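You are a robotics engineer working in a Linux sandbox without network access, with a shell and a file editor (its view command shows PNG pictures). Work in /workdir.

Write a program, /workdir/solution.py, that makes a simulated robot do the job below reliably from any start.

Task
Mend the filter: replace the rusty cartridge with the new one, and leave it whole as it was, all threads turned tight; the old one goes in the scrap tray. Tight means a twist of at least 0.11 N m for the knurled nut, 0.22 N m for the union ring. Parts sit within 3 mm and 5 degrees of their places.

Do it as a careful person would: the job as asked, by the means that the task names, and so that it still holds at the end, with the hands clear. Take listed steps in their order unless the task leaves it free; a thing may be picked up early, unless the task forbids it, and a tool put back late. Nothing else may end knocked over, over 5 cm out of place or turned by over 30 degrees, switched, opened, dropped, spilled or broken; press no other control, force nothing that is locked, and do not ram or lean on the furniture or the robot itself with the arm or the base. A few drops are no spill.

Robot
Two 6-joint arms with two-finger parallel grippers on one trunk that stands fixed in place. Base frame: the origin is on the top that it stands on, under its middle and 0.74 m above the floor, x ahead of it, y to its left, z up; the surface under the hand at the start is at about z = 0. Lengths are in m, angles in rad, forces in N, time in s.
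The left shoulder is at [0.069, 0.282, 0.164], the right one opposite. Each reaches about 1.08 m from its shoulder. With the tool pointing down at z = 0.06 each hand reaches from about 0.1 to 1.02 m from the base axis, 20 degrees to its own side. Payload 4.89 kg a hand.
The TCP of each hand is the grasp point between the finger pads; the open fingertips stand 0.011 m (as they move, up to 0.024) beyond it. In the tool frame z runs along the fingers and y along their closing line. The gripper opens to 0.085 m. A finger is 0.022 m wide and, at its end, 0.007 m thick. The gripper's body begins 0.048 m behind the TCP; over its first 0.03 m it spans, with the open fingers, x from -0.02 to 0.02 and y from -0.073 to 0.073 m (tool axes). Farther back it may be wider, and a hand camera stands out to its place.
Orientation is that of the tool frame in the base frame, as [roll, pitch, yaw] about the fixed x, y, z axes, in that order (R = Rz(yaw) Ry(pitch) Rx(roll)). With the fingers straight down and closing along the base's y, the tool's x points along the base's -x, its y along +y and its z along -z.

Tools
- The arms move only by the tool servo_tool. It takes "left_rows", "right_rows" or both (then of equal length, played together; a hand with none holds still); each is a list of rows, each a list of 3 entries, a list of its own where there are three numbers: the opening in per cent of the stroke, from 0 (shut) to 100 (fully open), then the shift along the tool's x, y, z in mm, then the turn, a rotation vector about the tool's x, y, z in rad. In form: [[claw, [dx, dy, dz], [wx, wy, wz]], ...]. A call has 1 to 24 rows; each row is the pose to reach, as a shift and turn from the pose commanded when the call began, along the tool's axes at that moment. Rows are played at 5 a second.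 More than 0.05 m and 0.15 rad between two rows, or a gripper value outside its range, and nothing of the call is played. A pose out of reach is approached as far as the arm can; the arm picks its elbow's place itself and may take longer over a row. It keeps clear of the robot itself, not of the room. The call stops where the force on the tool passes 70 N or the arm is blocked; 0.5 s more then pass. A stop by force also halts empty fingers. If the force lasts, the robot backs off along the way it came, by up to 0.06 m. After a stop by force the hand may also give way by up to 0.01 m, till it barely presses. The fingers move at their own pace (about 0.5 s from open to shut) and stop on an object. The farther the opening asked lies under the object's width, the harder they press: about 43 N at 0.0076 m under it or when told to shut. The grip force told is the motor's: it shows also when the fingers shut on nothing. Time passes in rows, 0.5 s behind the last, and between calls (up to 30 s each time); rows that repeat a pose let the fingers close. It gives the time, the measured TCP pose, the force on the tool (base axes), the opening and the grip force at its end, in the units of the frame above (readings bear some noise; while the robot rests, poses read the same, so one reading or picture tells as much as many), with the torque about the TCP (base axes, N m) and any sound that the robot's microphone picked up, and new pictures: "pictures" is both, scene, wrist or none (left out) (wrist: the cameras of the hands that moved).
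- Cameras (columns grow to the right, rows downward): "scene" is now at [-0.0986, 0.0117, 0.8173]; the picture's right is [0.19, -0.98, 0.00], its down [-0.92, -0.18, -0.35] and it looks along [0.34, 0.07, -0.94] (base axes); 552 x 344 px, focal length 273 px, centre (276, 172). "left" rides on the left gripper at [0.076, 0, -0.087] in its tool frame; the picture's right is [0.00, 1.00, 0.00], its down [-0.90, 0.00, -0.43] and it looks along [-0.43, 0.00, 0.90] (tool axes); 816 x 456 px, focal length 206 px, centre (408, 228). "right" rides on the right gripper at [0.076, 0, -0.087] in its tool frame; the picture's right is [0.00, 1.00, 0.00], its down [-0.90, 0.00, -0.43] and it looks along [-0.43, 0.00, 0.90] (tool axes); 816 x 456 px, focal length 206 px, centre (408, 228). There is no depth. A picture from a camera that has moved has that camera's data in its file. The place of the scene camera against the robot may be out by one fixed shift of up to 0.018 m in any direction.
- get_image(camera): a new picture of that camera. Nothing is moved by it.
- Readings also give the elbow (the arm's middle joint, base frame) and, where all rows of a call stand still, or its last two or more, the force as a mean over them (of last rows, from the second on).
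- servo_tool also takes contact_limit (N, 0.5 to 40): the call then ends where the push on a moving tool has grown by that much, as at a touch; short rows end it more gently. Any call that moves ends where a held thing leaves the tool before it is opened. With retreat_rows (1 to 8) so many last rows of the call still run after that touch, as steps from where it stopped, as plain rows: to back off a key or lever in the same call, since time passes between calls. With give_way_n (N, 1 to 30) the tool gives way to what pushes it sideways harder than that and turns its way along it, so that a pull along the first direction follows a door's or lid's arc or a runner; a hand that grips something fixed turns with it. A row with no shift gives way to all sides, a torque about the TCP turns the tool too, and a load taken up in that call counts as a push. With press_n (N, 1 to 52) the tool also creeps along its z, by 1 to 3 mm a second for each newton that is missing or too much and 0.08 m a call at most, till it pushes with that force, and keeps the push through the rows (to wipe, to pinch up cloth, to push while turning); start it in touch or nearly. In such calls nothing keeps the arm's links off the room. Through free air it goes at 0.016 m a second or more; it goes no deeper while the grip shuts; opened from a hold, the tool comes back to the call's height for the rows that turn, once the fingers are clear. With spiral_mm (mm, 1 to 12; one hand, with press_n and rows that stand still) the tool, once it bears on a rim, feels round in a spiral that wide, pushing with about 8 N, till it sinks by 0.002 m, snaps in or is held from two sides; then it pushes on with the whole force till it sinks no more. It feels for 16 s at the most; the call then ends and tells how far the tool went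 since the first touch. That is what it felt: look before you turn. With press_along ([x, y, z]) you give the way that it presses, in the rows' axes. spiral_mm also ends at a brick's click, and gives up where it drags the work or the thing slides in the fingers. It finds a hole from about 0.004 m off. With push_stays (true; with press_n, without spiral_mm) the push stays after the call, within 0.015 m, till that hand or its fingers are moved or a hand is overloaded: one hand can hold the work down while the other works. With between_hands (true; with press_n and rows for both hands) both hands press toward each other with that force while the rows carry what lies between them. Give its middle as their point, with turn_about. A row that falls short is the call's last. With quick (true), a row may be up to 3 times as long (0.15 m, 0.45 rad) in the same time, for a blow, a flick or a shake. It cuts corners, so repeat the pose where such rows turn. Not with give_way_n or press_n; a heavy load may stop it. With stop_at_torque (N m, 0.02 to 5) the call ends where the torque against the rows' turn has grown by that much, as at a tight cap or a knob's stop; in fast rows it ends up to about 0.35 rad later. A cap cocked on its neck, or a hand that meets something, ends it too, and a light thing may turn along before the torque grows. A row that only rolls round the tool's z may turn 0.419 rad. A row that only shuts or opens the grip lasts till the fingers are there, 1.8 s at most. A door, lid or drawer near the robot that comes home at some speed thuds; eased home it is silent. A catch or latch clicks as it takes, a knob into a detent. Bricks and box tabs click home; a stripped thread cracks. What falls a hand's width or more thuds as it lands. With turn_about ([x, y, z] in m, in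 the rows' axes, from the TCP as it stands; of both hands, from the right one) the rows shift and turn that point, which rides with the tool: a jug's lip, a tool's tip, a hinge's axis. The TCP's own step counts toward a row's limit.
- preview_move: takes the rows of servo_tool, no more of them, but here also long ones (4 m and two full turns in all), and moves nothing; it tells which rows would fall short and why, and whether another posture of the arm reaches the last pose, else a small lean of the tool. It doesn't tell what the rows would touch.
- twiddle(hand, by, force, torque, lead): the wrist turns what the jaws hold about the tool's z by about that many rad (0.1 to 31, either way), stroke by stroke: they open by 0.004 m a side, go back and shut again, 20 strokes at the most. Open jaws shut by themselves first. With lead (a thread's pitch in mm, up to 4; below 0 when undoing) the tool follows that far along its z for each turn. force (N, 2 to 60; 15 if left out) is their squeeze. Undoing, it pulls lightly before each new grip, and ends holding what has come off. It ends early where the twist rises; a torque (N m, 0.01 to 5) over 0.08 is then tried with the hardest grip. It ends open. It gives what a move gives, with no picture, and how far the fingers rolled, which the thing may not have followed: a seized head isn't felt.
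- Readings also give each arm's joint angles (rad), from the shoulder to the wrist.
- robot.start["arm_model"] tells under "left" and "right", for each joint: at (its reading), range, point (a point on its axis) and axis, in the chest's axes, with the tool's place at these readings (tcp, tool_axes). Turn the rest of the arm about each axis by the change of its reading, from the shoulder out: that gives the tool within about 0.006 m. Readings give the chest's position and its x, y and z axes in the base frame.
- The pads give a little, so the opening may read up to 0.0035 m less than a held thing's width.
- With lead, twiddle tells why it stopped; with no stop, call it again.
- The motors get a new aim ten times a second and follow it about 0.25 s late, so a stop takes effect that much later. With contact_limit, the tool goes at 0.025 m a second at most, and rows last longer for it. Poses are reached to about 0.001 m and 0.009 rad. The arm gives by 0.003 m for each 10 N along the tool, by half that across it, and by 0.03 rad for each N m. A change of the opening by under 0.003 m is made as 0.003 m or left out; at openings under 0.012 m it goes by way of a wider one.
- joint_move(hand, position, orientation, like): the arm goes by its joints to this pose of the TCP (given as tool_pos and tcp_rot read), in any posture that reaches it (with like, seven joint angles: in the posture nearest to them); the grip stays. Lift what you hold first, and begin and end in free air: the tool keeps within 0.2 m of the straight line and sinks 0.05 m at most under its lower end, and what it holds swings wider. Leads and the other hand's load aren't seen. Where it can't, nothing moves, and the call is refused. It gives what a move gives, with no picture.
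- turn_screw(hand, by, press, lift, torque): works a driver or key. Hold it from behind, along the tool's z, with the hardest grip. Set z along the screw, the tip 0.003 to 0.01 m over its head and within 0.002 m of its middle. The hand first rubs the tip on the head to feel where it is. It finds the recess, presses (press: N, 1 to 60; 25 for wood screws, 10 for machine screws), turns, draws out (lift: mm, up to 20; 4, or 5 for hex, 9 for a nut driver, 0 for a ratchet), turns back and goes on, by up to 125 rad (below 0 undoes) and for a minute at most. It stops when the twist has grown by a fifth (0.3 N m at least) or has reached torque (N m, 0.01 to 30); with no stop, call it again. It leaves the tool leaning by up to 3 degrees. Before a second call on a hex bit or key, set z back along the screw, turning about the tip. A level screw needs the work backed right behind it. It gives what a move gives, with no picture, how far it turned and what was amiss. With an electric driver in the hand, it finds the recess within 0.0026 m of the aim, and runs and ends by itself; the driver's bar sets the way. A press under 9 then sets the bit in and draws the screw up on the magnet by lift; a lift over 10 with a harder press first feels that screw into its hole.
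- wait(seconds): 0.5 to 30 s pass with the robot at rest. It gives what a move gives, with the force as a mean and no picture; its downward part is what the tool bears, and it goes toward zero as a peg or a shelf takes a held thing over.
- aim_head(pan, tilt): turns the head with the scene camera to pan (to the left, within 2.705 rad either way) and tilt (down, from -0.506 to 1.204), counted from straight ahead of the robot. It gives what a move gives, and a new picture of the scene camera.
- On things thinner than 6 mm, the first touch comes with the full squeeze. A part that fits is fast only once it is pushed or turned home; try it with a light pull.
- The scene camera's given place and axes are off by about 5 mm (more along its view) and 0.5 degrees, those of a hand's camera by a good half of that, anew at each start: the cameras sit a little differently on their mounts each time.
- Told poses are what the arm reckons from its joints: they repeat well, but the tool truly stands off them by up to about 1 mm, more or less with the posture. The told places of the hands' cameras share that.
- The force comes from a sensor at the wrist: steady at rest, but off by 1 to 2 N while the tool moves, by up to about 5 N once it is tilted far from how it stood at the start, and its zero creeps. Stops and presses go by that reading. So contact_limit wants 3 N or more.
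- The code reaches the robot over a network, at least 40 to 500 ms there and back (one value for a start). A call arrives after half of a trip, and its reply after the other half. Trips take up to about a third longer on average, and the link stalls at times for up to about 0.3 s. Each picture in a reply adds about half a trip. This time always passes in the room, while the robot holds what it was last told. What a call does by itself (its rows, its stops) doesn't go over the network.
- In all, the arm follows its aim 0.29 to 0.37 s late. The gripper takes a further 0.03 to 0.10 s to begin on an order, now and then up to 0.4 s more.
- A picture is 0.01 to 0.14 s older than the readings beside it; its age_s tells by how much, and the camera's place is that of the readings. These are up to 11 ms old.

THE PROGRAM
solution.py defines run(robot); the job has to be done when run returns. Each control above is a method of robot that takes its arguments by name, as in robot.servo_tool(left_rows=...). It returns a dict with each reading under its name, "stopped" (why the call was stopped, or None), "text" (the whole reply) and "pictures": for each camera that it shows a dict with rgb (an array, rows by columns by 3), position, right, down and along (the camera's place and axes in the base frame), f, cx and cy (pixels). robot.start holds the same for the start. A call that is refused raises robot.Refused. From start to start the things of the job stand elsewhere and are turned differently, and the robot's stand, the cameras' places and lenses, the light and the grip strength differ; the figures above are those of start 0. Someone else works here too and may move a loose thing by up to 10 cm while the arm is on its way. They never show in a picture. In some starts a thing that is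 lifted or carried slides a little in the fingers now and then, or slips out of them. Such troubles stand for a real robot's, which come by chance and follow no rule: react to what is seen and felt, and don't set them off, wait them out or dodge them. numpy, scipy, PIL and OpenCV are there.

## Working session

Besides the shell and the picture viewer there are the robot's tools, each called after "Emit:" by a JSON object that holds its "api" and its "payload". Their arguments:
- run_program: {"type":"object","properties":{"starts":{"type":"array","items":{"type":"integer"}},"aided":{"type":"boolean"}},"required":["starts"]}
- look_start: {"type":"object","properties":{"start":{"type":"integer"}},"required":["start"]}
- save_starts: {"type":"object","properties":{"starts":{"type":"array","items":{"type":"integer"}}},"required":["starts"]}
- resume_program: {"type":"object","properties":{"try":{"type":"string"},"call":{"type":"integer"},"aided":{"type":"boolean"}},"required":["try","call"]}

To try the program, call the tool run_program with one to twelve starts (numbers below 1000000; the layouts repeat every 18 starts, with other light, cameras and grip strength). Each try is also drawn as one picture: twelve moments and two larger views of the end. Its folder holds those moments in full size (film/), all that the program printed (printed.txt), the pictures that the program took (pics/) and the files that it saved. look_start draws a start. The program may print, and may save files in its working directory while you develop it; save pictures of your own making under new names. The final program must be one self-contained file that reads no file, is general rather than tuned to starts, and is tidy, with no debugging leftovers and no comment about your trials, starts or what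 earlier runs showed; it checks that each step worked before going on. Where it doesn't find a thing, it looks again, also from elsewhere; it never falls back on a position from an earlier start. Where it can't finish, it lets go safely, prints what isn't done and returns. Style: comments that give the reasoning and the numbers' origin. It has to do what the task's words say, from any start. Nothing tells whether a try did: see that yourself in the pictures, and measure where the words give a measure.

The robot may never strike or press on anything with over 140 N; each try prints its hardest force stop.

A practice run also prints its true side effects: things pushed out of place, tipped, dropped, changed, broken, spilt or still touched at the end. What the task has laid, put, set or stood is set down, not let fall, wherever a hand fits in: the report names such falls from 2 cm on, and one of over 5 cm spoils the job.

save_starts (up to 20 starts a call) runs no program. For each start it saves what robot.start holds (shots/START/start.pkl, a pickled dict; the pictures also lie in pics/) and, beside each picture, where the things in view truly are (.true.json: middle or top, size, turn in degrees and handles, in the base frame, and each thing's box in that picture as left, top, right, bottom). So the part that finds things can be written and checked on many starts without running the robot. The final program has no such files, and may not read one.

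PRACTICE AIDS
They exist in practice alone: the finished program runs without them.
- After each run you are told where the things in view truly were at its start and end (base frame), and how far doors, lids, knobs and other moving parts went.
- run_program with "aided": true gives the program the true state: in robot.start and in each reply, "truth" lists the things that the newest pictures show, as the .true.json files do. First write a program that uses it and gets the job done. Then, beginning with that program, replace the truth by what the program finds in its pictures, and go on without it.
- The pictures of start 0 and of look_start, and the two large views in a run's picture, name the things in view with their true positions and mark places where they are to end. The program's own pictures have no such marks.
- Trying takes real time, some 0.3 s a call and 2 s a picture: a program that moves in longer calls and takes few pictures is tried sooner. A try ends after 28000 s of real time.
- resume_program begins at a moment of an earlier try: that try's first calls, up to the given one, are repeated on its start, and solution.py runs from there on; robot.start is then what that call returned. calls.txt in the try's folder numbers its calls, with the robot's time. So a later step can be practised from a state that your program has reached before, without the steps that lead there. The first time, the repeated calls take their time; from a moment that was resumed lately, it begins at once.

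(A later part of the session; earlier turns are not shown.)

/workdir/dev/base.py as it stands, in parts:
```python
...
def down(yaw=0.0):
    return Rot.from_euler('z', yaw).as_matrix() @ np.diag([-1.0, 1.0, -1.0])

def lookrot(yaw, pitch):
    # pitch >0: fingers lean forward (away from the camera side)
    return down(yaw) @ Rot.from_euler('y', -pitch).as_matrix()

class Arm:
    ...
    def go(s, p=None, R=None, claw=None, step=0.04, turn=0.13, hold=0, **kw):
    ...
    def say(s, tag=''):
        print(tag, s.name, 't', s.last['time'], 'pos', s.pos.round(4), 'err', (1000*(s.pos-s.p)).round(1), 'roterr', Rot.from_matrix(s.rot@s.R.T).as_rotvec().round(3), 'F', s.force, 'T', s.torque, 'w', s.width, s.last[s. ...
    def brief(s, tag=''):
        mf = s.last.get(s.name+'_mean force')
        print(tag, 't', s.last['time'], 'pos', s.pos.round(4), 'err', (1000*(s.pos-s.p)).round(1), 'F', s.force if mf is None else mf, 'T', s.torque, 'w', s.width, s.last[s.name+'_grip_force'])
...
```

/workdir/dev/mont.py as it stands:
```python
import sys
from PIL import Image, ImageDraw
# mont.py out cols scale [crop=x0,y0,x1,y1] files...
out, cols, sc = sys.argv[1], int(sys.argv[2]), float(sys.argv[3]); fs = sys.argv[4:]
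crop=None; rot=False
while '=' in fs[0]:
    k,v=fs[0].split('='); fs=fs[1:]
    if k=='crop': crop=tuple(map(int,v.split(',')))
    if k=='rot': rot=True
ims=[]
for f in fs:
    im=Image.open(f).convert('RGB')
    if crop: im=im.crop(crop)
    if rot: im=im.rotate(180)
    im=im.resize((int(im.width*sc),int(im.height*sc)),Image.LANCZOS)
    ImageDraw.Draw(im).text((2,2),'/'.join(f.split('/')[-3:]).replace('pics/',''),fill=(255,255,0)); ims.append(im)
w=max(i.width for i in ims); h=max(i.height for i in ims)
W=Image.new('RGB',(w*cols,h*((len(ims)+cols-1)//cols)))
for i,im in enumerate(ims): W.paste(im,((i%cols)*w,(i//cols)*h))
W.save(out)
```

Emit:
{"api": "resume_program", "payload": {"try": "005_start8", "call": 144, "aided": true}}

```text
start 8: the program ran to its end; ended at 514 s after 45 calls; force stops 0; side effects: none; picture: runs/006_start8/film.png
truly, at the start (base frame, m): new cartridge middle [0.292, 0.163, 0.038], turned 134.0 degrees; end disc middle [0.19, 0.15, 0.15], turned -90.0 degrees; filter bowl middle [0.19, 0.15, 0.122], turned -90.0 degrees; knurled nut middle [0.19, 0.15, 0.161], turned -90.0 degrees; union ring middle [0.19, 0.15, 0.065], turned -90.0 degrees; rusty cartridge middle [0.19, 0.15, 0.109], turned -90.0 degrees; scrap tray top [0.21, -0.18, 0.004], turned -90.0 degrees; leaflet middle [0.48, 0.231, 0.133], turned -88.0 degrees
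truly, at the end (base frame, m): new cartridge middle [0.292, 0.163, 0.038], turned 134.0 degrees; end disc middle [0.36, -0.321, 0.005], turned -90.0 degrees; filter bowl middle [0.331, -0.1, 0.056], turned -90.0 degrees; knurled nut middle [0.36, -0.22, 0.006], turned -130.0 degrees; union ring middle [0.331, -0.1, 0.009], turned 35.0 degrees; rusty cartridge middle [0.21, -0.18, 0.042], turned -90.0 degrees; scrap tray top [0.21, -0.18, 0.004], turned -90.0 degrees; leaflet middle [0.48, 0.231, 0.133], turned -88.0 degrees; scrap tray middle [0.21, -0.18, 0.013], turned -90.0 degrees
] F [-1.6, 0.05, 0.68] T [ 0.01  0.14 -0.03] w 0.0335 33.3
lift t 470.4 pos [0.1911 0.1505 0.2096] err [ 1.1  0.5 -0.4] F [0.98, 0.29, -1.1] T [-0.09  0.17 -0.03] w 0.0335 32.4
    [('end disc', [0.191, 0.15, 0.188], -90.0, 0), ('rusty cartridge', [0.191, 0.15, 0.109], -90.0, 0)] []
STOPPED stopped in row 6 (right hand): the force on the tool changed by as much as was asked; the commanded pose now lies on the row's line, as far along as the tool got
down t 477.2 pos [ 0.3596 -0.3196  0.0254] err [0. 0. 0.] F [1.2 0.1 0.7] T [-0.03  0.12 -0.01] w 0.0335 32.9
    [('end disc', [0.36, -0.321, 0.005], -90.0, 0), ('rusty cartridge', [0.191, 0.15, 0.109], -90.0, 0)] ["stopped in row 6 (right hand): the force on the tool changed by as much as was asked; the commanded pose now lies on the row's line, as far along as the tool got"]
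    [('end disc', [0.36, -0.321, 0.005], -90.0, 0), ('rusty cartridge', [0.191, 0.15, 0.109], -90.0, 0)] []
at cart t 485.2 pos [0.1917 0.1502 0.1444] err [ 1.7  0.2 -0.6] F [0.18, 0.29, -0.61] T [ 0.02 -0.04  0.  ] w 0.0515 0.0
grip cart t 486.9 pos [0.1915 0.1502 0.1446] err [ 1.5  0.2 -0.4] F [-0.83, 0.24, 0.09] T [-0.08 -0.03 -0.01] w 0.0301 32.8
lift t 489.2 pos [0.1915 0.1501 0.1641] err [ 1.5  0.1 -0.9] F [0.67, 0.19, -0.66] T [-0.03  0.1  -0.04] w 0.0301 33.1
lift t 491.4 pos [0.1917 0.1502 0.2596] err [ 1.7  0.2 -0.4] F [0.41, -0.05, -1.25] T [-0.06  0.03 -0.04] w 0.0301 33.6
    [('end disc', [0.36, -0.321, 0.005], -90.0, 0), ('rusty cartridge', [0.191, 0.15, 0.224], -90.0, 1)] []
STOPPED stopped in row 7 (right hand): the force on the tool changed by as much as was asked; the commanded pose now lies on the row's line, as far along as the tool got
down t 497.6 pos [ 0.2106 -0.1797  0.0777] err [0. 0. 0.] F [0.  0.3 0.3] T [ 0.01 -0.06 -0.01] w 0.0301 32.3
    [('end disc', [0.36, -0.321, 0.005], -90.0, 0), ('rusty cartridge', [0.21, -0.18, 0.042], -90.0, 1)] ["stopped in row 7 (right hand): the force on the tool changed by as much as was asked; the commanded pose now lies on the row's line, as far along as the tool got"]
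    [('end disc', [0.36, -0.321, 0.005], -90.0, 0), ('rusty cartridge', [0.21, -0.18, 0.042], -90.0, 0)] []
    [('union ring', [0.331, -0.1, 0.009], 35.0, 0), ('filter bowl', [0.331, -0.1, 0.056], -90.0, 0), ('knurled nut', [0.36, -0.22, 0.006], -130.0, 0), ('end disc', [0.36, -0.321, 0.005], -90.0, 0), ('rusty cartridge', [0.21, -0.18, 0.042], -90.0, 0), ('new cartridge', [0.292, 0.163, 0.038], 134.0, 0)] []
```

```bash
cd /workdir; cat runs/006*/printed.txt | cut -c1-230 | head -50; ls runs/006*/pics/*.png | xargs -n1 basename | tr '\n' ' '
```

```text
start t 423.2 pos [0.1898 0.1501 0.1857] err [-0.2  0.1  0. ] F [0.41, 0.21, -0.61] T [-0.06  0.04 -0.02] w 0.0347 0.1
q right t 428.2 pos [0.1897 0.1501 0.186 ] err [-0.3  0.1  0.1] roterr [-0.003 -0.003  0.   ] F [ 0.4  1.  -0.4] T [-0.17  0.07 -0.02] w 0.0229 29.5 q [1.117 0.253 0.    1.703 1.957 1.574 1.417]
[0.36, 0.6, -0.36]
q right t 430.2 pos [0.1898 0.1498 0.1862] err [-0.2 -0.2  0.1] roterr [ 0.003 -0.003  0.002] F [ 0.4  0.3 -0.2] T [-0.07  0.03 -0.01] w 0.0229 29.5 q [1.115 0.25  0.    1.709 1.962 1.573 0.016]
[0.72, 0.24, -0.44]
q right t 432.3 pos [0.1899 0.15   0.1862] err [-0.1  0.  -0.2] roterr [ 0.    -0.003  0.003] F [ 0.6  0.5 -0.6] T [-0.07  0.05  0.  ] w 0.0229 29.2 q [ 1.115  0.251  0.     1.707  1.96   1.573 -1.388]
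[1.0, 0.32, -0.33]
q right t 434.4 pos [0.19   0.1502 0.1864] err [ 0.   0.2 -0.2] roterr [-0.    -0.     0.005] F [ 0.4  0.5 -0.7] T [-0.06  0.05 -0.02] w 0.0229 28.5 q [ 1.115  0.251  0.     1.703  1.955  1.571 -2.789]
[0.27, 0.43, -0.57]
pull t 435.9 pos [0.19   0.1502 0.1865] err [ 0.   0.2 -3.1] F [0.68, 1.21, -9.04] T [-0.04  0.05 -0.01] w 0.0229 28.8
    [('knurled nut', [0.19, 0.15, 0.166], 49.0, 0)] []
back t 440.9 pos [0.1902 0.1503 0.1861] err [ 0.2  0.3 -0.5] F [ 0.6  0.4 -0.9] T [-0.07  0.08 -0.02] w 0.0341 0.1
fwd t 445.5 pos [0.1903 0.1498 0.187 ] err [ 0.3 -0.2 -0.5] F [0.82, 0.77, -0.6] T [-0.11  0.13 -0.01] w 0.0229 29.0
pull t 447.1 pos [0.1903 0.1498 0.1897] err [ 0.3 -0.2 -0.8] F [0.2, 0.49, -1.18] T [-0.08  0.03 -0.02] w 0.0229 29.6
    [('knurled nut', [0.19, 0.15, 0.17], 10.0, 0)] []
lift t 449.0 pos [0.1904 0.1497 0.2107] err [ 0.4 -0.3  0.2] F [0.84, 0.14, -1.39] T [-0.03  0.12 -0.03] w 0.0229 29.5
    [('knurled nut', [0.19, 0.15, 0.191], 10.0, 0)] []
STOPPED stopped in row 6 (right hand): the force on the tool changed by as much as was asked; the commanded pose now lies on the row's line, as far along as the tool got
down t 458.4 pos [ 0.3605 -0.2203  0.0258] err [0. 0. 0.] F [0.4 0.4 0.4] T [-0.04  0.    0.  ] w 0.0223 28.6
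    [('knurled nut', [0.36, -0.22, 0.006], -130.0, 0)] ["stopped in row 6 (right hand): the force on the tool changed by as much as was asked; the commanded pose now lies on the row's line, as far along as the tool got"]
    [('knurled nut', [0.36, -0.22, 0.006], -130.0, 0)] []
at disc t 465.8 pos [0.1914 0.1508 0.1716] err [1.4 0.8 0.1] F [0.52, 0.38, -0.62] T [-0.03  0.06 -0.01] w 0.0515 0.1
grip disc t 467.7 pos [0.1907 0.1509 0.1718] err [0.7 0.9 0.3] F [-1.6, 0.05, 0.68] T [ 0.01  0.14 -0.03] w 0.0335 33.3
lift t 470.4 pos [0.1911 0.1505 0.2096] err [ 1.1  0.5 -0.4] F [0.98, 0.29, -1.1] T [-0.09  0.17 -0.03] w 0.0335 32.4
    [('end disc', [0.191, 0.15, 0.188], -90.0, 0), ('rusty cartridge', [0.191, 0.15, 0.109], -90.0, 0)] []
STOPPED stopped in row 6 (right hand): the force on the tool changed by as much as was asked; the commanded pose now lies on the row's line, as far along as the tool got
down t 477.2 pos [ 0.3596 -0.3196  0.0254] err [0. 0. 0.] F [1.2 0.1 0.7] T [-0.03  0.12 -0.01] w 0.0335 32.9
    [('end disc', [0.36, -0.321, 0.005], -90.0, 0), ('rusty cartridge', [0.191, 0.15, 0.109], -90.0, 0)] ["stopped in row 6 (right hand): the force on the tool changed by as much as was asked; the commanded pose now lies on the ro
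    [('end disc', [0.36, -0.321, 0.005], -90.0, 0), ('rusty cartridge', [0.191, 0.15, 0.109], -90.0, 0)] []
at cart t 485.2 pos [0.1917 0.1502 0.1444] err [ 1.7  0.2 -0.6] F [0.18, 0.29, -0.61] T [ 0.02 -0.04  0.  ] w 0.0515 0.0
grip cart t 486.9 pos [0.1915 0.1502 0.1446] err [ 1.5  0.2 -0.4] F [-0.83, 0.24, 0.09] T [-0.08 -0.03 -0.01] w 0.0301 32.8
lift t 489.2 pos [0.1915 0.1501 0.1641] err [ 1.5  0.1 -0.9] F [0.67, 0.19, -0.66] T [-0.03  0.1  -0.04] w 0.0301 33.1
lift t 491.4 pos [0.1917 0.1502 0.2596] err [ 1.7  0.2 -0.4] F [0.41, -0.05, -1.25] T [-0.06  0.03 -0.04] w 0.0301 33.6
    [('end disc', [0.36, -0.321, 0.005], -90.0, 0), ('rusty cartridge', [0.191, 0.15, 0.224], -90.0, 1)] []
STOPPED stopped in row 7 (right hand): the force on the tool changed by as much as was asked; the commanded pose now lies on the row's line, as far along as the tool got
down t 497.6 pos [ 0.2106 -0.1797  0.0777] err [0. 0. 0.] F [0.  0.3 0.3] T [ 0.01 -0.06 -0.01] w 0.0301 32.3
    [('end disc', [0.36, -0.321, 0.005], -90.0, 0), ('rusty cartridge', [0.21, -0.18, 0.042], -90.0, 1)] ["stopped in row 7 (right hand): the force on the tool changed by as much as was asked; the commanded pose now lies on the ro
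    [('end disc', [0.36, -0.321, 0.005], -90.0, 0), ('rusty cartridge', [0.21, -0.18, 0.042], -90.0, 0)] []
    [('union ring', [0.331, -0.1, 0.009], 35.0, 0), ('filter bowl', [0.331, -0.1, 0.056], -90.0, 0), ('knurled nut', [0.36, -0.22, 0.006], -130.0, 0), ('end disc', [0.36, -0.321, 0.005], -90.0, 0), ('rusty cartridge', [0.21, -0.18
183_right.png 190_right.png 195_right.png 196_right.png 198_right.png 201_right.png 202_right.png 204_right.png 205_right.png 206_right.png 207_right.png 211_right.png 212_right.png 214_right.png 215_right.png 216_right.png 218_right.png 222_right.png 223_right.png 225_right.png 226_right.png 228_right.png 229_right.png 231_right.png 231_scene.png 
```

```bash
cd /workdir; P=runs/006_start8/pics; python3 dev/mont.py v2.png 4 2 crop=308,116,508,336 rot=1 $P/195_right.png $P/198_right.png $P/202_right.png $P/205_right.png $P/207_right.png $P/212_right.png $P/215_right.png $P/218_right.png $P/223_right.png $P/226_right.png $P/228_right.png $P/229_right.png
```

```text
(no output)
```

View /workdir/v2.png

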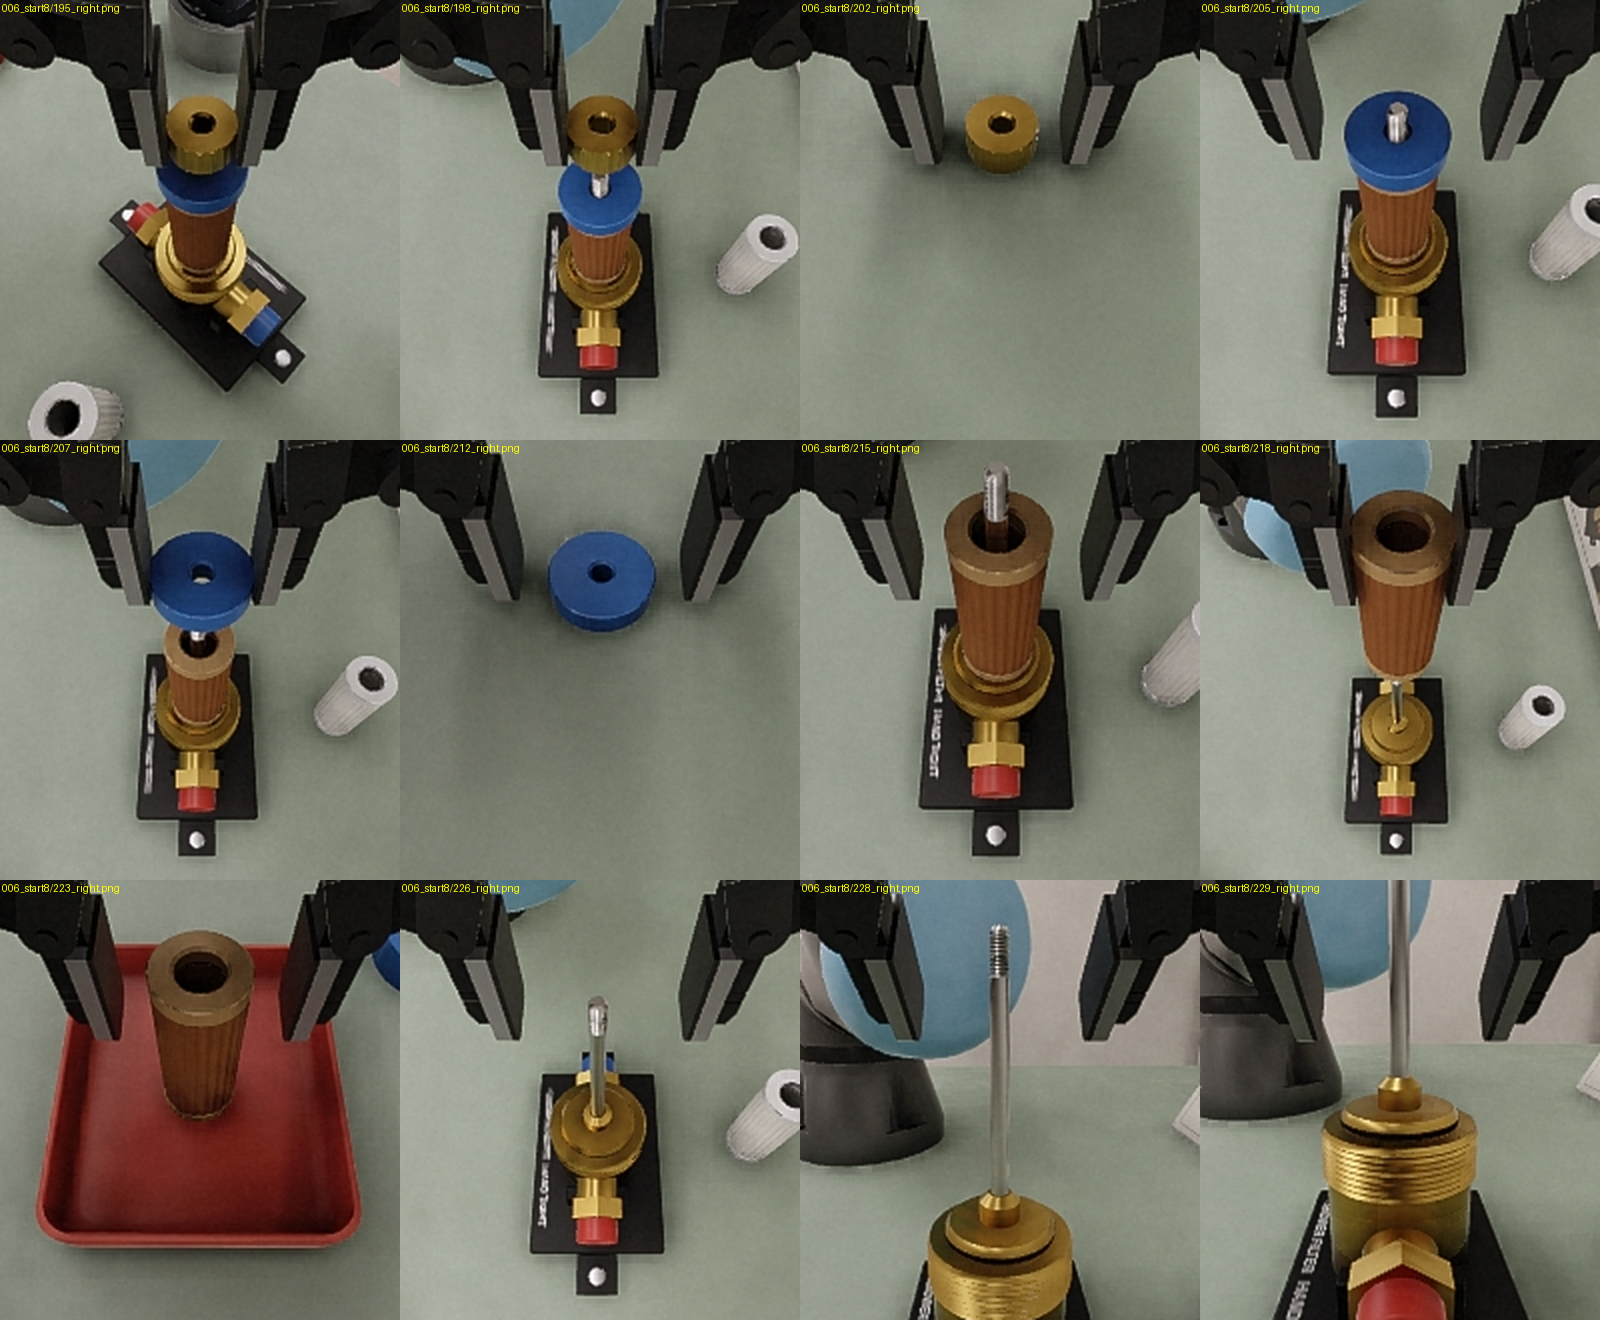

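```bash
cd /workdir
cat > dev/e6.py <<'EOF'
def run(robot):
    a = Arm(robot,'right'); b = Arm(robot,'left')
    a.go([0.24,0.0,0.34],down(0),hold=1,pictures='both')
    # left parked pointing outward
    for p,y in (([0.40,0.62,0.45],0.3),([0.28,0.72,0.45],0.7)):
        rows=b.rows([(100,np.array(p),down(y))]); print(robot.preview_move(left_rows=rows)['text'][-300:])
    b.go([0.42,0.58,0.45],down(0.3),pictures='both'); b.say()
    b.go([0.42,0.25,0.42],lookrot(-2.2,0.7),pictures='both'); b.say()
    b.go([0.42,0.58,0.45],down(0.3))
    P=[0.36,-0.30]
    a.go([*P,0.34]); 
    for k in range(3):
        a.go([*P,0.06+0.02*k]); a.brief('arrive')
        a.go(hold=1); a.brief('  hold')
        for j in range(2):
            t=np.array([*P,0.06+0.02*k]); a.go(a.p+t-a.pos); print('  corr',(1000*(a.pos-t)).round(1))
        P[0]+=0.02*(-1)**k; P[1]-=0.01
    for cl in (100,70,45,27,0):
        a.go([*P,0.032],down(0),claw=cl,hold=2)
        a.go([*P,0.0],step=0.002,contact_limit=4); a.brief('touch %d'%cl)
    a.go([*P,0.15])
    for th in (50,65):
        a.go([0.36,-0.05,0.15],down(np.pi/2+0.5))
        a.go([0.36,-0.05,0.09],lookrot(np.pi/2+0.5,np.radians(th)),claw=100)
        a.go([0.36,-0.05,0.0],step=0.004,contact_limit=4); a.say('tilt %d'%th)
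        a.go([0.36,-0.05,0.15])
EOF
cat dev/base.py dev/e6.py > solution.py
```

```text
(no output)
```

Emit:
{"api": "run_program", "payload": {"starts": [8,9], "aided": true}}

```text
start 8: the program ran to its end; ended at 69 s after 38 calls; force stops 0; side effects: none; picture: runs/007_start8/film.png
truly, at the start (base frame, m): new cartridge middle [0.292, 0.163, 0.038], turned 134.0 degrees; end disc middle [0.19, 0.15, 0.15], turned -90.0 degrees; filter bowl middle [0.19, 0.15, 0.122], turned -90.0 degrees; knurled nut middle [0.19, 0.15, 0.161], turned -90.0 degrees; union ring middle [0.19, 0.15, 0.065], turned -90.0 degrees; rusty cartridge middle [0.19, 0.15, 0.109], turned -90.0 degrees; scrap tray top [0.21, -0.18, 0.004], turned -90.0 degrees; leaflet middle [0.48, 0.231, 0.133], turned -88.0 degrees
truly, at the end (base frame, m): new cartridge middle [0.292, 0.163, 0.038], turned 134.0 degrees; end disc middle [0.19, 0.15, 0.15], turned -90.0 degrees; filter bowl middle [0.19, 0.15, 0.122], turned -90.0 degrees; knurled nut middle [0.19, 0.15, 0.161], turned -90.0 degrees; union ring middle [0.19, 0.15, 0.065], turned -90.0 degrees; rusty cartridge middle [0.19, 0.15, 0.109], turned -90.0 degrees; scrap tray top [0.21, -0.18, 0.004], turned -90.0 degrees; scrap tray middle [0.21, -0.18, 0.013], turned -90.0 degrees; leaflet middle [0.48, 0.231, 0.133], turned -88.0 degrees
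[-0.03  0.06 -0.02] w 0.0853 0.2
  corr [ 0.1 -0.2  0.1]
  corr [ 0.1 -0.2  0.1]
arrive t 25.6 pos [ 0.36   -0.3201  0.0995] err [ 0.  -0.1 -0.5] F [ 1.1  0.3 -0.8] T [-0.03  0.16 -0.01] w 0.0853 0.1
  hold t 26.7 pos [ 0.36   -0.32    0.0995] err [ 0.   0.  -0.5] F [0.92, 0.45, -0.79] T [-0.06  0.12  0.  ] w 0.0853 0.0
  corr [0.  0.1 0.7]
  corr [-0.1  0.1 -0.4]
STOPPED stopped in row 13 (right hand): the force on the tool changed by as much as was asked; the commanded pose now lies on the row's line, as far along as the tool got
touch 100 t 33.0 pos [ 0.3799 -0.3303  0.0112] err [0. 0. 0.] F [1.  0.5 0.6] T [-0.06  0.1   0.01] w 0.0853 0.6
STOPPED stopped in row 8 (right hand): the force on the tool changed by as much as was asked; the commanded pose now lies on the row's line, as far along as the tool got
touch 70 t 36.6 pos [ 0.3805 -0.3301  0.0192] err [0. 0. 0.] F [0.7 0.9 0. ] T [-0.12  0.09  0.01] w 0.0601 0.2
STOPPED stopped in row 7 (right hand): the force on the tool changed by as much as was asked; the commanded pose now lies on the row's line, as far along as the tool got
touch 45 t 39.7 pos [ 0.38   -0.3296  0.023 ] err [0. 0. 0.] F [0.7 0.6 0.4] T [-0.08  0.09  0.  ] w 0.0381 0.0
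STOPPED stopped in row 6 (right hand): the force on the tool changed by as much as was asked; the commanded pose now lies on the row's line, as far along as the tool got
touch 27 t 43.4 pos [ 0.3797 -0.3298  0.0241] err [0. 0. 0.] F [1.  1.  0.2] T [-0.15  0.1   0.  ] w 0.0236 0.0
STOPPED stopped in row 6 (right hand): the force on the tool changed by as much as was asked; the commanded pose now lies on the row's line, as far along as the tool got
touch 0 t 46.4 pos [ 0.38   -0.3297  0.0243] err [0. 0. 0.] F [0.8 0.4 0.2] T [-0.05  0.07  0.01] w 0.0 26.8
STOPPED stopped in row 20 (right hand): the force on the tool changed by as much as was asked; the commanded pose now lies on the row's line, as far along as the tool got
tilt 50 right t 58.6 pos [ 0.3612 -0.0505  0.0158] err [0. 0. 0.] roterr [0. 0. 0.] F [-1.6 -0.3 -0.7] T [ 0.22  0.04 -0.28] w 0.0849 0.9 q [ 0.18   0.375  0.     2.316  2.337  0.757 -2.044]
STOPPED stopped in row 14 (right hand): the force on the tool changed by as much as was asked; the commanded pose now lies on the row's line, as far along as the tool got
tilt 65 right t 68.0 pos [ 0.3602 -0.0502  0.0436] err [0. 0. 0.] roterr [0. 0. 0.] F [-3.6 -1.5 -1.6] T [ 0.3   0.01 -0.61] w 0.0849 0.1 q [ 0.105  0.389  0.     2.271  1.979  0.581 -2.34 ]

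start 9: the program ran to its end; ended at 74 s after 38 calls; force stops 0; side effects: none; picture: runs/007_start9/film.png
truly, at the start (base frame, m): new cartridge middle [0.256, 0.18, 0.038], turned 127.0 degrees; end disc middle [0.19, 0.15, 0.15], turned -90.0 degrees; filter bowl middle [0.19, 0.15, 0.122], turned -90.0 degrees; knurled nut middle [0.19, 0.15, 0.161], turned -90.0 degrees; union ring middle [0.19, 0.15, 0.065], turned -90.0 degrees; rusty cartridge middle [0.19, 0.15, 0.109], turned -90.0 degrees; scrap tray top [0.21, -0.18, 0.004], turned -90.0 degrees; leaflet middle [0.488, 0.229, 0.133], turned -98.0 degrees
truly, at the end (base frame, m): new cartridge middle [0.256, 0.18, 0.038], turned 127.0 degrees; end disc middle [0.19, 0.15, 0.15], turned -90.0 degrees; filter bowl middle [0.19, 0.15, 0.122], turned -90.0 degrees; knurled nut middle [0.19, 0.15, 0.161], turned -90.0 degrees; union ring middle [0.19, 0.15, 0.065], turned -90.0 degrees; rusty cartridge middle [0.19, 0.15, 0.109], turned -90.0 degrees; scrap tray top [0.21, -0.18, 0.004], turned -90.0 degrees; scrap tray middle [0.21, -0.18, 0.013], turned -90.0 degrees; leaflet middle [0.488, 0.229, 0.133], turned -98.0 degrees
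3 -0.02  0.01] w 0.0852 0.0
  corr [ 0.1 -0.3  0.1]
  corr [0.  0.9 0.1]
arrive t 28.0 pos [ 0.3592 -0.32    0.1005] err [-0.8  0.   0.5] F [ 0.2 -0.2 -0.1] T [0.   0.03 0.  ] w 0.0852 0.0
  hold t 29.2 pos [ 0.3588 -0.3203  0.1004] err [-1.2 -0.3  0.4] F [0.2, -0.07, 0.1] T [-0.05  0.04  0.02] w 0.0852 0.0
  corr [ 0.9 -0.1  0.3]
  corr [-0.2  0.  -0.6]
STOPPED stopped in row 13 (right hand): the force on the tool changed by as much as was asked; the commanded pose now lies on the row's line, as far along as the tool got
touch 100 t 36.2 pos [ 0.3791 -0.3306  0.011 ] err [0. 0. 0.] F [-0.2  0.1  1.5] T [-0.01 -0.09  0.01] w 0.0852 0.2
STOPPED stopped in row 9 (right hand): the force on the tool changed by as much as was asked; the commanded pose now lies on the row's line, as far along as the tool got
touch 70 t 40.0 pos [ 0.3804 -0.3294  0.0191] err [0. 0. 0.] F [ 0.2 -0.5  0.4] T [0.07 0.01 0.01] w 0.06 0.3
STOPPED stopped in row 7 (right hand): the force on the tool changed by as much as was asked; the commanded pose now lies on the row's line, as far along as the tool got
touch 45 t 43.4 pos [ 0.3796 -0.3304  0.0227] err [0. 0. 0.] F [ 0.  -0.2  0.8] T [ 0.02 -0.04  0.03] w 0.0384 0.1
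STOPPED stopped in row 6 (right hand): the force on the tool changed by as much as was asked; the commanded pose now lies on the row's line, as far along as the tool got
touch 27 t 46.7 pos [ 0.3804 -0.3294  0.0241] err [0. 0. 0.] F [ 0.1 -0.4  0.4] T [ 0.04 -0.05  0.  ] w 0.0228 0.1
STOPPED stopped in row 7 (right hand): the force on the tool changed by as much as was asked; the commanded pose now lies on the row's line, as far along as the tool got
touch 0 t 50.2 pos [ 0.3803 -0.3303  0.0241] err [0. 0. 0.] F [-0.1 -0.2  0.6] T [ 0.01 -0.04  0.  ] w 0.0 20.6
STOPPED stopped in row 20 (right hand): the force on the tool changed by as much as was asked; the commanded pose now lies on the row's line, as far along as the tool got
tilt 50 right t 63.0 pos [ 0.3592 -0.0502  0.0155] err [0. 0. 0.] roterr [0. 0. 0.] F [ 1.9 -1.6  4.4] T [-0.16 -0.01  0.08] w 0.0852 0.0 q [ 0.18   0.375  0.     2.316  2.327  0.757 -2.056]
STOPPED stopped in row 14 (right hand): the force on the tool changed by as much as was asked; the commanded pose now lies on the row's line, as far along as the tool got
tilt 65 right t 72.9 pos [ 0.3595 -0.05    0.0442] err [0. 0. 0.] roterr [0. 0. 0.] F [ 2.  -2.1  3.7] T [-0.28 -0.08  0.06] w 0.0852 0.0 q [ 0.105  0.391  0.     2.269  1.967  0.576 -2.347]
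```

```bash
cd /workdir; ls runs; cat runs/007*/printed.txt | grep -v STOPP | cut -c1-230 | head -50; ls -l --time-style=full-iso runs/00[78]*/{solution.py,film.png}; ls runs/007*/pics/*.png | xargs -n1 basename | tr '\n' ' '
```

```text
002_start0
003_start8
004_start8
005_start8
006_start8
007_start8
007_start9
every row is in reach
every row is in reach
 left t 3.9 pos [0.4203 0.58   0.4505] err [0.3 0.  0.5] roterr [-0.    -0.004  0.001] F [ 0.1  0.3 -0.4] T [-0.03  0.01  0.  ] w 0.0853 0.2 q [-0.766 -0.25   0.     1.518  1.272  1.569 -0.468]
 left t 8.6 pos [0.4201 0.25   0.4197] err [ 0.1  0.  -0.3] roterr [ 0.004 -0.003 -0.002] F [ 0.3 -0.1 -1. ] T [-0.05  0.07 -0.02] w 0.0853 0.0 q [-0.201 -0.087  0.     1.477  0.836  1.126 -2.532]
arrive t 18.1 pos [ 0.3599 -0.2995  0.06  ] err [-0.1  0.5  0. ] F [ 0.8  0.7 -0.3] T [-0.1   0.09  0.01] w 0.0853 0.1
  hold t 19.2 pos [ 0.3601 -0.2995  0.0599] err [ 0.1  0.5 -0.1] F [0.21, 0.65, -0.38] T [-0.09  0.    0.  ] w 0.0853 0.2
  corr [ 0.3 -0.5 -0.2]
  corr [-0.8  0.3 -0.3]
arrive t 21.8 pos [ 0.3803 -0.3103  0.0803] err [ 0.3 -0.3  0.3] F [ 0.2  0.2 -0.5] T [-0.04  0.03 -0.01] w 0.0853 0.0
  hold t 23.0 pos [ 0.3801 -0.3102  0.08  ] err [ 0.1 -0.2  0. ] F [0.24, 0.23, -0.61] T [-0.03  0.06 -0.02] w 0.0853 0.2
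  corr [ 0.1 -0.2  0.1]
  corr [ 0.1 -0.2  0.1]
arrive t 25.6 pos [ 0.36   -0.3201  0.0995] err [ 0.  -0.1 -0.5] F [ 1.1  0.3 -0.8] T [-0.03  0.16 -0.01] w 0.0853 0.1
  hold t 26.7 pos [ 0.36   -0.32    0.0995] err [ 0.   0.  -0.5] F [0.92, 0.45, -0.79] T [-0.06  0.12  0.  ] w 0.0853 0.0
  corr [0.  0.1 0.7]
  corr [-0.1  0.1 -0.4]
touch 100 t 33.0 pos [ 0.3799 -0.3303  0.0112] err [0. 0. 0.] F [1.  0.5 0.6] T [-0.06  0.1   0.01] w 0.0853 0.6
touch 70 t 36.6 pos [ 0.3805 -0.3301  0.0192] err [0. 0. 0.] F [0.7 0.9 0. ] T [-0.12  0.09  0.01] w 0.0601 0.2
touch 45 t 39.7 pos [ 0.38   -0.3296  0.023 ] err [0. 0. 0.] F [0.7 0.6 0.4] T [-0.08  0.09  0.  ] w 0.0381 0.0
touch 27 t 43.4 pos [ 0.3797 -0.3298  0.0241] err [0. 0. 0.] F [1.  1.  0.2] T [-0.15  0.1   0.  ] w 0.0236 0.0
touch 0 t 46.4 pos [ 0.38   -0.3297  0.0243] err [0. 0. 0.] F [0.8 0.4 0.2] T [-0.05  0.07  0.01] w 0.0 26.8
tilt 50 right t 58.6 pos [ 0.3612 -0.0505  0.0158] err [0. 0. 0.] roterr [0. 0. 0.] F [-1.6 -0.3 -0.7] T [ 0.22  0.04 -0.28] w 0.0849 0.9 q [ 0.18   0.375  0.     2.316  2.337  0.757 -2.044]
tilt 65 right t 68.0 pos [ 0.3602 -0.0502  0.0436] err [0. 0. 0.] roterr [0. 0. 0.] F [-3.6 -1.5 -1.6] T [ 0.3   0.01 -0.61] w 0.0849 0.1 q [ 0.105  0.389  0.     2.271  1.979  0.581 -2.34 ]
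every row is in reach
every row is in reach
 left t 4.7 pos [0.4203 0.5798 0.4502] err [ 0.3 -0.2  0.2] roterr [-0.004 -0.003 -0.005] F [-0.5  0.4 -0.2] T [-0.05 -0.06 -0.02] w 0.0852 0.0 q [-0.768 -0.248  0.     1.517  1.269  1.566 -0.471]
 left t 9.7 pos [0.4201 0.2498 0.4202] err [ 0.1 -0.2  0.2] roterr [0.001 0.003 0.   ] F [-0.2  1.5  1.2] T [ 0.   -0.1   0.15] w 0.0852 0.0 q [-0.202 -0.084  0.     1.475  0.831  1.122 -2.532]
arrive t 19.7 pos [ 0.3591 -0.3006  0.0604] err [-0.9 -0.6  0.4] F [-0.3 -0.2  0.5] T [ 0.02 -0.05  0.01] w 0.0852 0.1
  hold t 20.9 pos [ 0.3593 -0.3006  0.0605] err [-0.7 -0.6  0.5] F [0.07, -0.14, 0.36] T [0.02 0.01 0.01] w 0.0852 0.1
  corr [ 0.3  0.5 -0.5]
  corr [ 0.4 -0.2  0.6]
arrive t 23.9 pos [ 0.379  -0.3105  0.0799] err [-1.  -0.5 -0.1] F [ 0.   0.2 -0.2] T [-0.04 -0.01  0.  ] w 0.0852 0.0
  hold t 25.1 pos [ 0.3791 -0.3104  0.08  ] err [-0.9 -0.4  0. ] F [-0.01, 0.05, -0.16] T [-0.03 -0.02  0.01] w 0.0852 0.0
  corr [ 0.1 -0.3  0.1]
  corr [0.  0.9 0.1]
arrive t 28.0 pos [ 0.3592 -0.32    0.1005] err [-0.8  0.   0.5] F [ 0.2 -0.2 -0.1] T [0.   0.03 0.  ] w 0.0852 0.0
  hold t 29.2 pos [ 0.3588 -0.3203  0.1004] err [-1.2 -0.3  0.4] F [0.2, -0.07, 0.1] T [-0.05  0.04  0.02] w 0.0852 0.0
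  corr [ 0.9 -0.1  0.3]
  corr [-0.2  0.  -0.6]
touch 100 t 36.2 pos [ 0.3791 -0.3306  0.011 ] err [0. 0. 0.] F [-0.2  0.1  1.5] T [-0.01 -0.09  0.01] w 0.0852 0.2
touch 70 t 40.0 pos [ 0.3804 -0.3294  0.0191] err [0. 0. 0.] F [ 0.2 -0.5  0.4] T [0.07 0.01 0.01] w 0.06 0.3
touch 45 t 43.4 pos [ 0.3796 -0.3304  0.0227] err [0. 0. 0.] F [ 0.  -0.2  0.8] T [ 0.02 -0.04  0.03] w 0.0384 0.1
touch 27 t 46.7 pos [ 0.3804 -0.3294  0.0241] err [0. 0. 0.] F [ 0.1 -0.4  0.4] T [ 0.04 -0.05  0.  ] w 0.0228 0.1
touch 0 t 50.2 pos [ 0.3803 -0.3303  0.0241] err [0. 0. 0.] F [-0.1 -0.2  0.6] T [ 0.01 -0.04  0.  ] w 0.0 20.6
tilt 50 right t 63.0 pos [ 0.3592 -0.0502  0.0155] err [0. 0. 0.] roterr [0. 0. 0.] F [ 1.9 -1.6  4.4] T [-0.16 -0.01  0.08] w 0.0852 0.0 q [ 0.18   0.375  0.     2.316  2.327  0.757 -2.056]
tilt 65 right t 72.9 pos [ 0.3595 -0.05    0.0442] err [0. 0. 0.] roterr [0. 0. 0.] F [ 2.  -2.1  3.7] T [-0.28 -0.08  0.06] w 0.0852 0.0 q [ 0.105  0.391  0.     2.269  1.967  0.576 -2.347]
-rw-r--r-- 1 agent agent 1473378 1970-01-01 00:00:00.000000000 +0000 runs/007_start8/film.png
-rw-r--r-- 1 agent agent    5473 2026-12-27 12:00:50.046669264 +0000 runs/007_start8/solution.py
-rw-r--r-- 1 agent agent 1483174 1970-01-01 00:00:00.000000000 +0000 runs/007_start9/film.png
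-rw-r--r-- 1 agent agent    5473 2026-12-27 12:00:50.885774447 +0000 runs/007_start9/solution.py
000_left.png 000_right.png 000_scene.png 001_right.png 001_scene.png 004_left.png 004_scene.png 005_left.png 005_scene.png 000_left.png 000_right.png 000_scene.png 001_right.png 001_scene.png 004_left.png 004_scene.png 005_left.png 005_scene.png 
```

```bash
cd /workdir; P=runs/007_start9/pics; python3 dev/mont.py v2.png 2 1 $P/001_right.png $P/004_left.png $P/005_left.png $P/004_scene.png
```

```text
(no output)
```

View /workdir/v2.png

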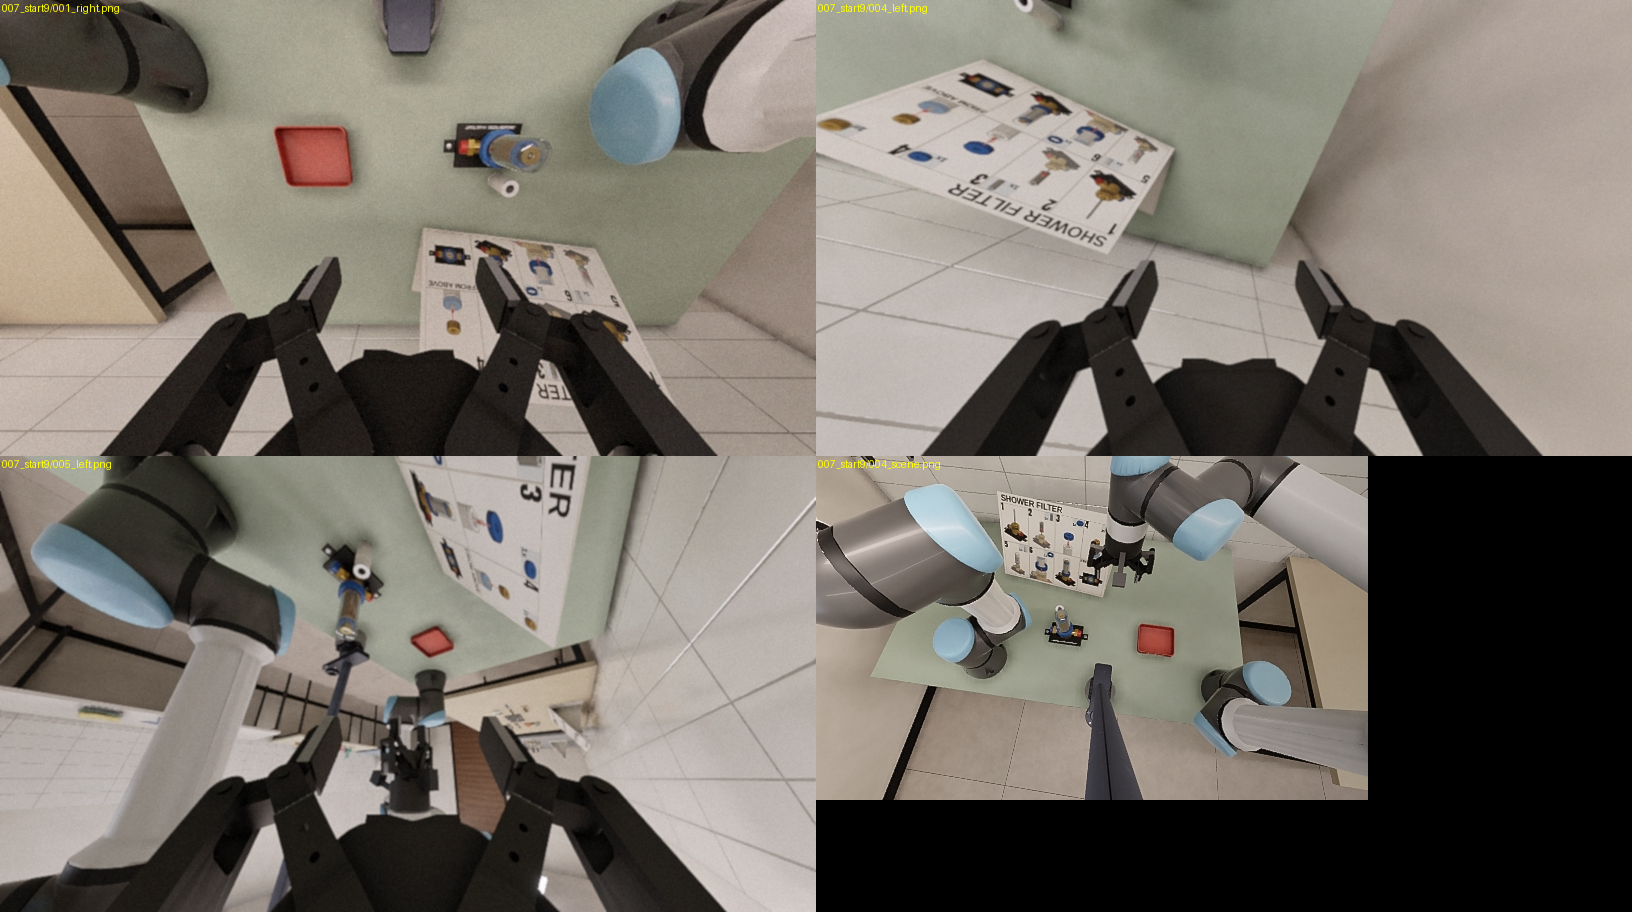

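```bash
cd /workdir; cat > dev/util.py <<'EOF'
import json, numpy as np
from PIL import Image
def load(path):
    d=json.load(open(path+'.json')); d={k:(np.array(v) if isinstance(v,list) else v) for k,v in d.items()}
    d['rgb']=np.array(Image.open(path+'.png').convert('RGB')); return d
def ray(p,u,v): return p['along']+p['right']*(u-p['cx'])/p['f']+p['down']*(v-p['cy'])/p['f']
def onz(p,u,v,z=0): d=ray(p,u,v); return p['position']+d*(z-p['position'][2])/d[2]
def tri(obs):
    A=np.zeros((3,3)); b=np.zeros(3)
    for p,u,v in obs:
        d=ray(p,u,v); d/=np.linalg.norm(d); M=np.eye(3)-np.outer(d,d); A+=M; b+=M@p['position']
    return np.linalg.solve(A,b).round(4)
EOF
python3 - <<'EOF'
import sys; sys.path.insert(0,'dev')
from util import *
R='runs/002_start0/pics/'
p8,p10,p6,p7,p5=[load(R+'%03d_right'%i) for i in (8,10,6,7,5)]
print('mast corner a',tri([(p8,1355-816,570-456),(p10,1319-816,1027-912),(p6,1039-816,85)]))
print('mast corner b',tri([(p8,1343-816,627-456),(p10,1309-816,1071-912),(p6,1094-816,88),(p7,558,527-456)]))
print('foot',onz(p8,1326-816,597-456,0.02),onz(p10,1307-816,1050-912,0.02))
print('plate',[onz(p10,u-816,v-912,0.008).round(3) for u,v in ((1203,1101),(1242,1101),(1204,1155),(1222,1089))])
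print('leaflet foot',onz(p5,333,218),onz(p5,543,207))
p3=load(R+'003_right')
f=lambda u,v:(708-u/2.2,400-v/2.2)
print('leaflet foot',onz(p3,*f(265,724)),onz(p3,*f(1008,680)))
print('leaflet top',onz(p3,*f(246,172),0.265),onz(p3,*f(997,165),0.265))
print('table',onz(p5,192,330),onz(p5,662,330),onz(p5,816,148),onz(p5,20,45))
q=load('runs/007_start9/pics/004_left'); print('left edge',onz(q,1265-816,268),onz(q,1392-816,0))
EOF
```

```text
mast corner a [ 0.0777 -0.0219  0.1044]
mast corner b [0.0779 0.0281 0.1032]
foot [0.06303274 0.00527011 0.02      ] [0.05449853 0.00491503 0.02      ]
plate [array([0.229, 0.093, 0.008]), array([0.156, 0.093, 0.008]), array([0.231, 0.208, 0.008]), array([0.193, 0.071, 0.008])]
leaflet foot [ 0.35603894 -0.05322702  0.        ] [0.33247052 0.36681828 0.        ]
leaflet foot [0.33630078 0.3672983  0.        ] [ 0.35954987 -0.05426803  0.        ]
leaflet top [0.45667081 0.34989063 0.265     ] [ 0.47541523 -0.02359662  0.265     ]
table [ 0.68564796 -0.48813349  0.        ] [0.68577575 0.7896783  0.        ] [0.22314814 0.81510917 0.        ] [ 0.0822795 -0.4678511  0.       ]
left edge [0.68965645 0.79542287 0.        ] [0.04555178 0.79368714 0.        ]
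```

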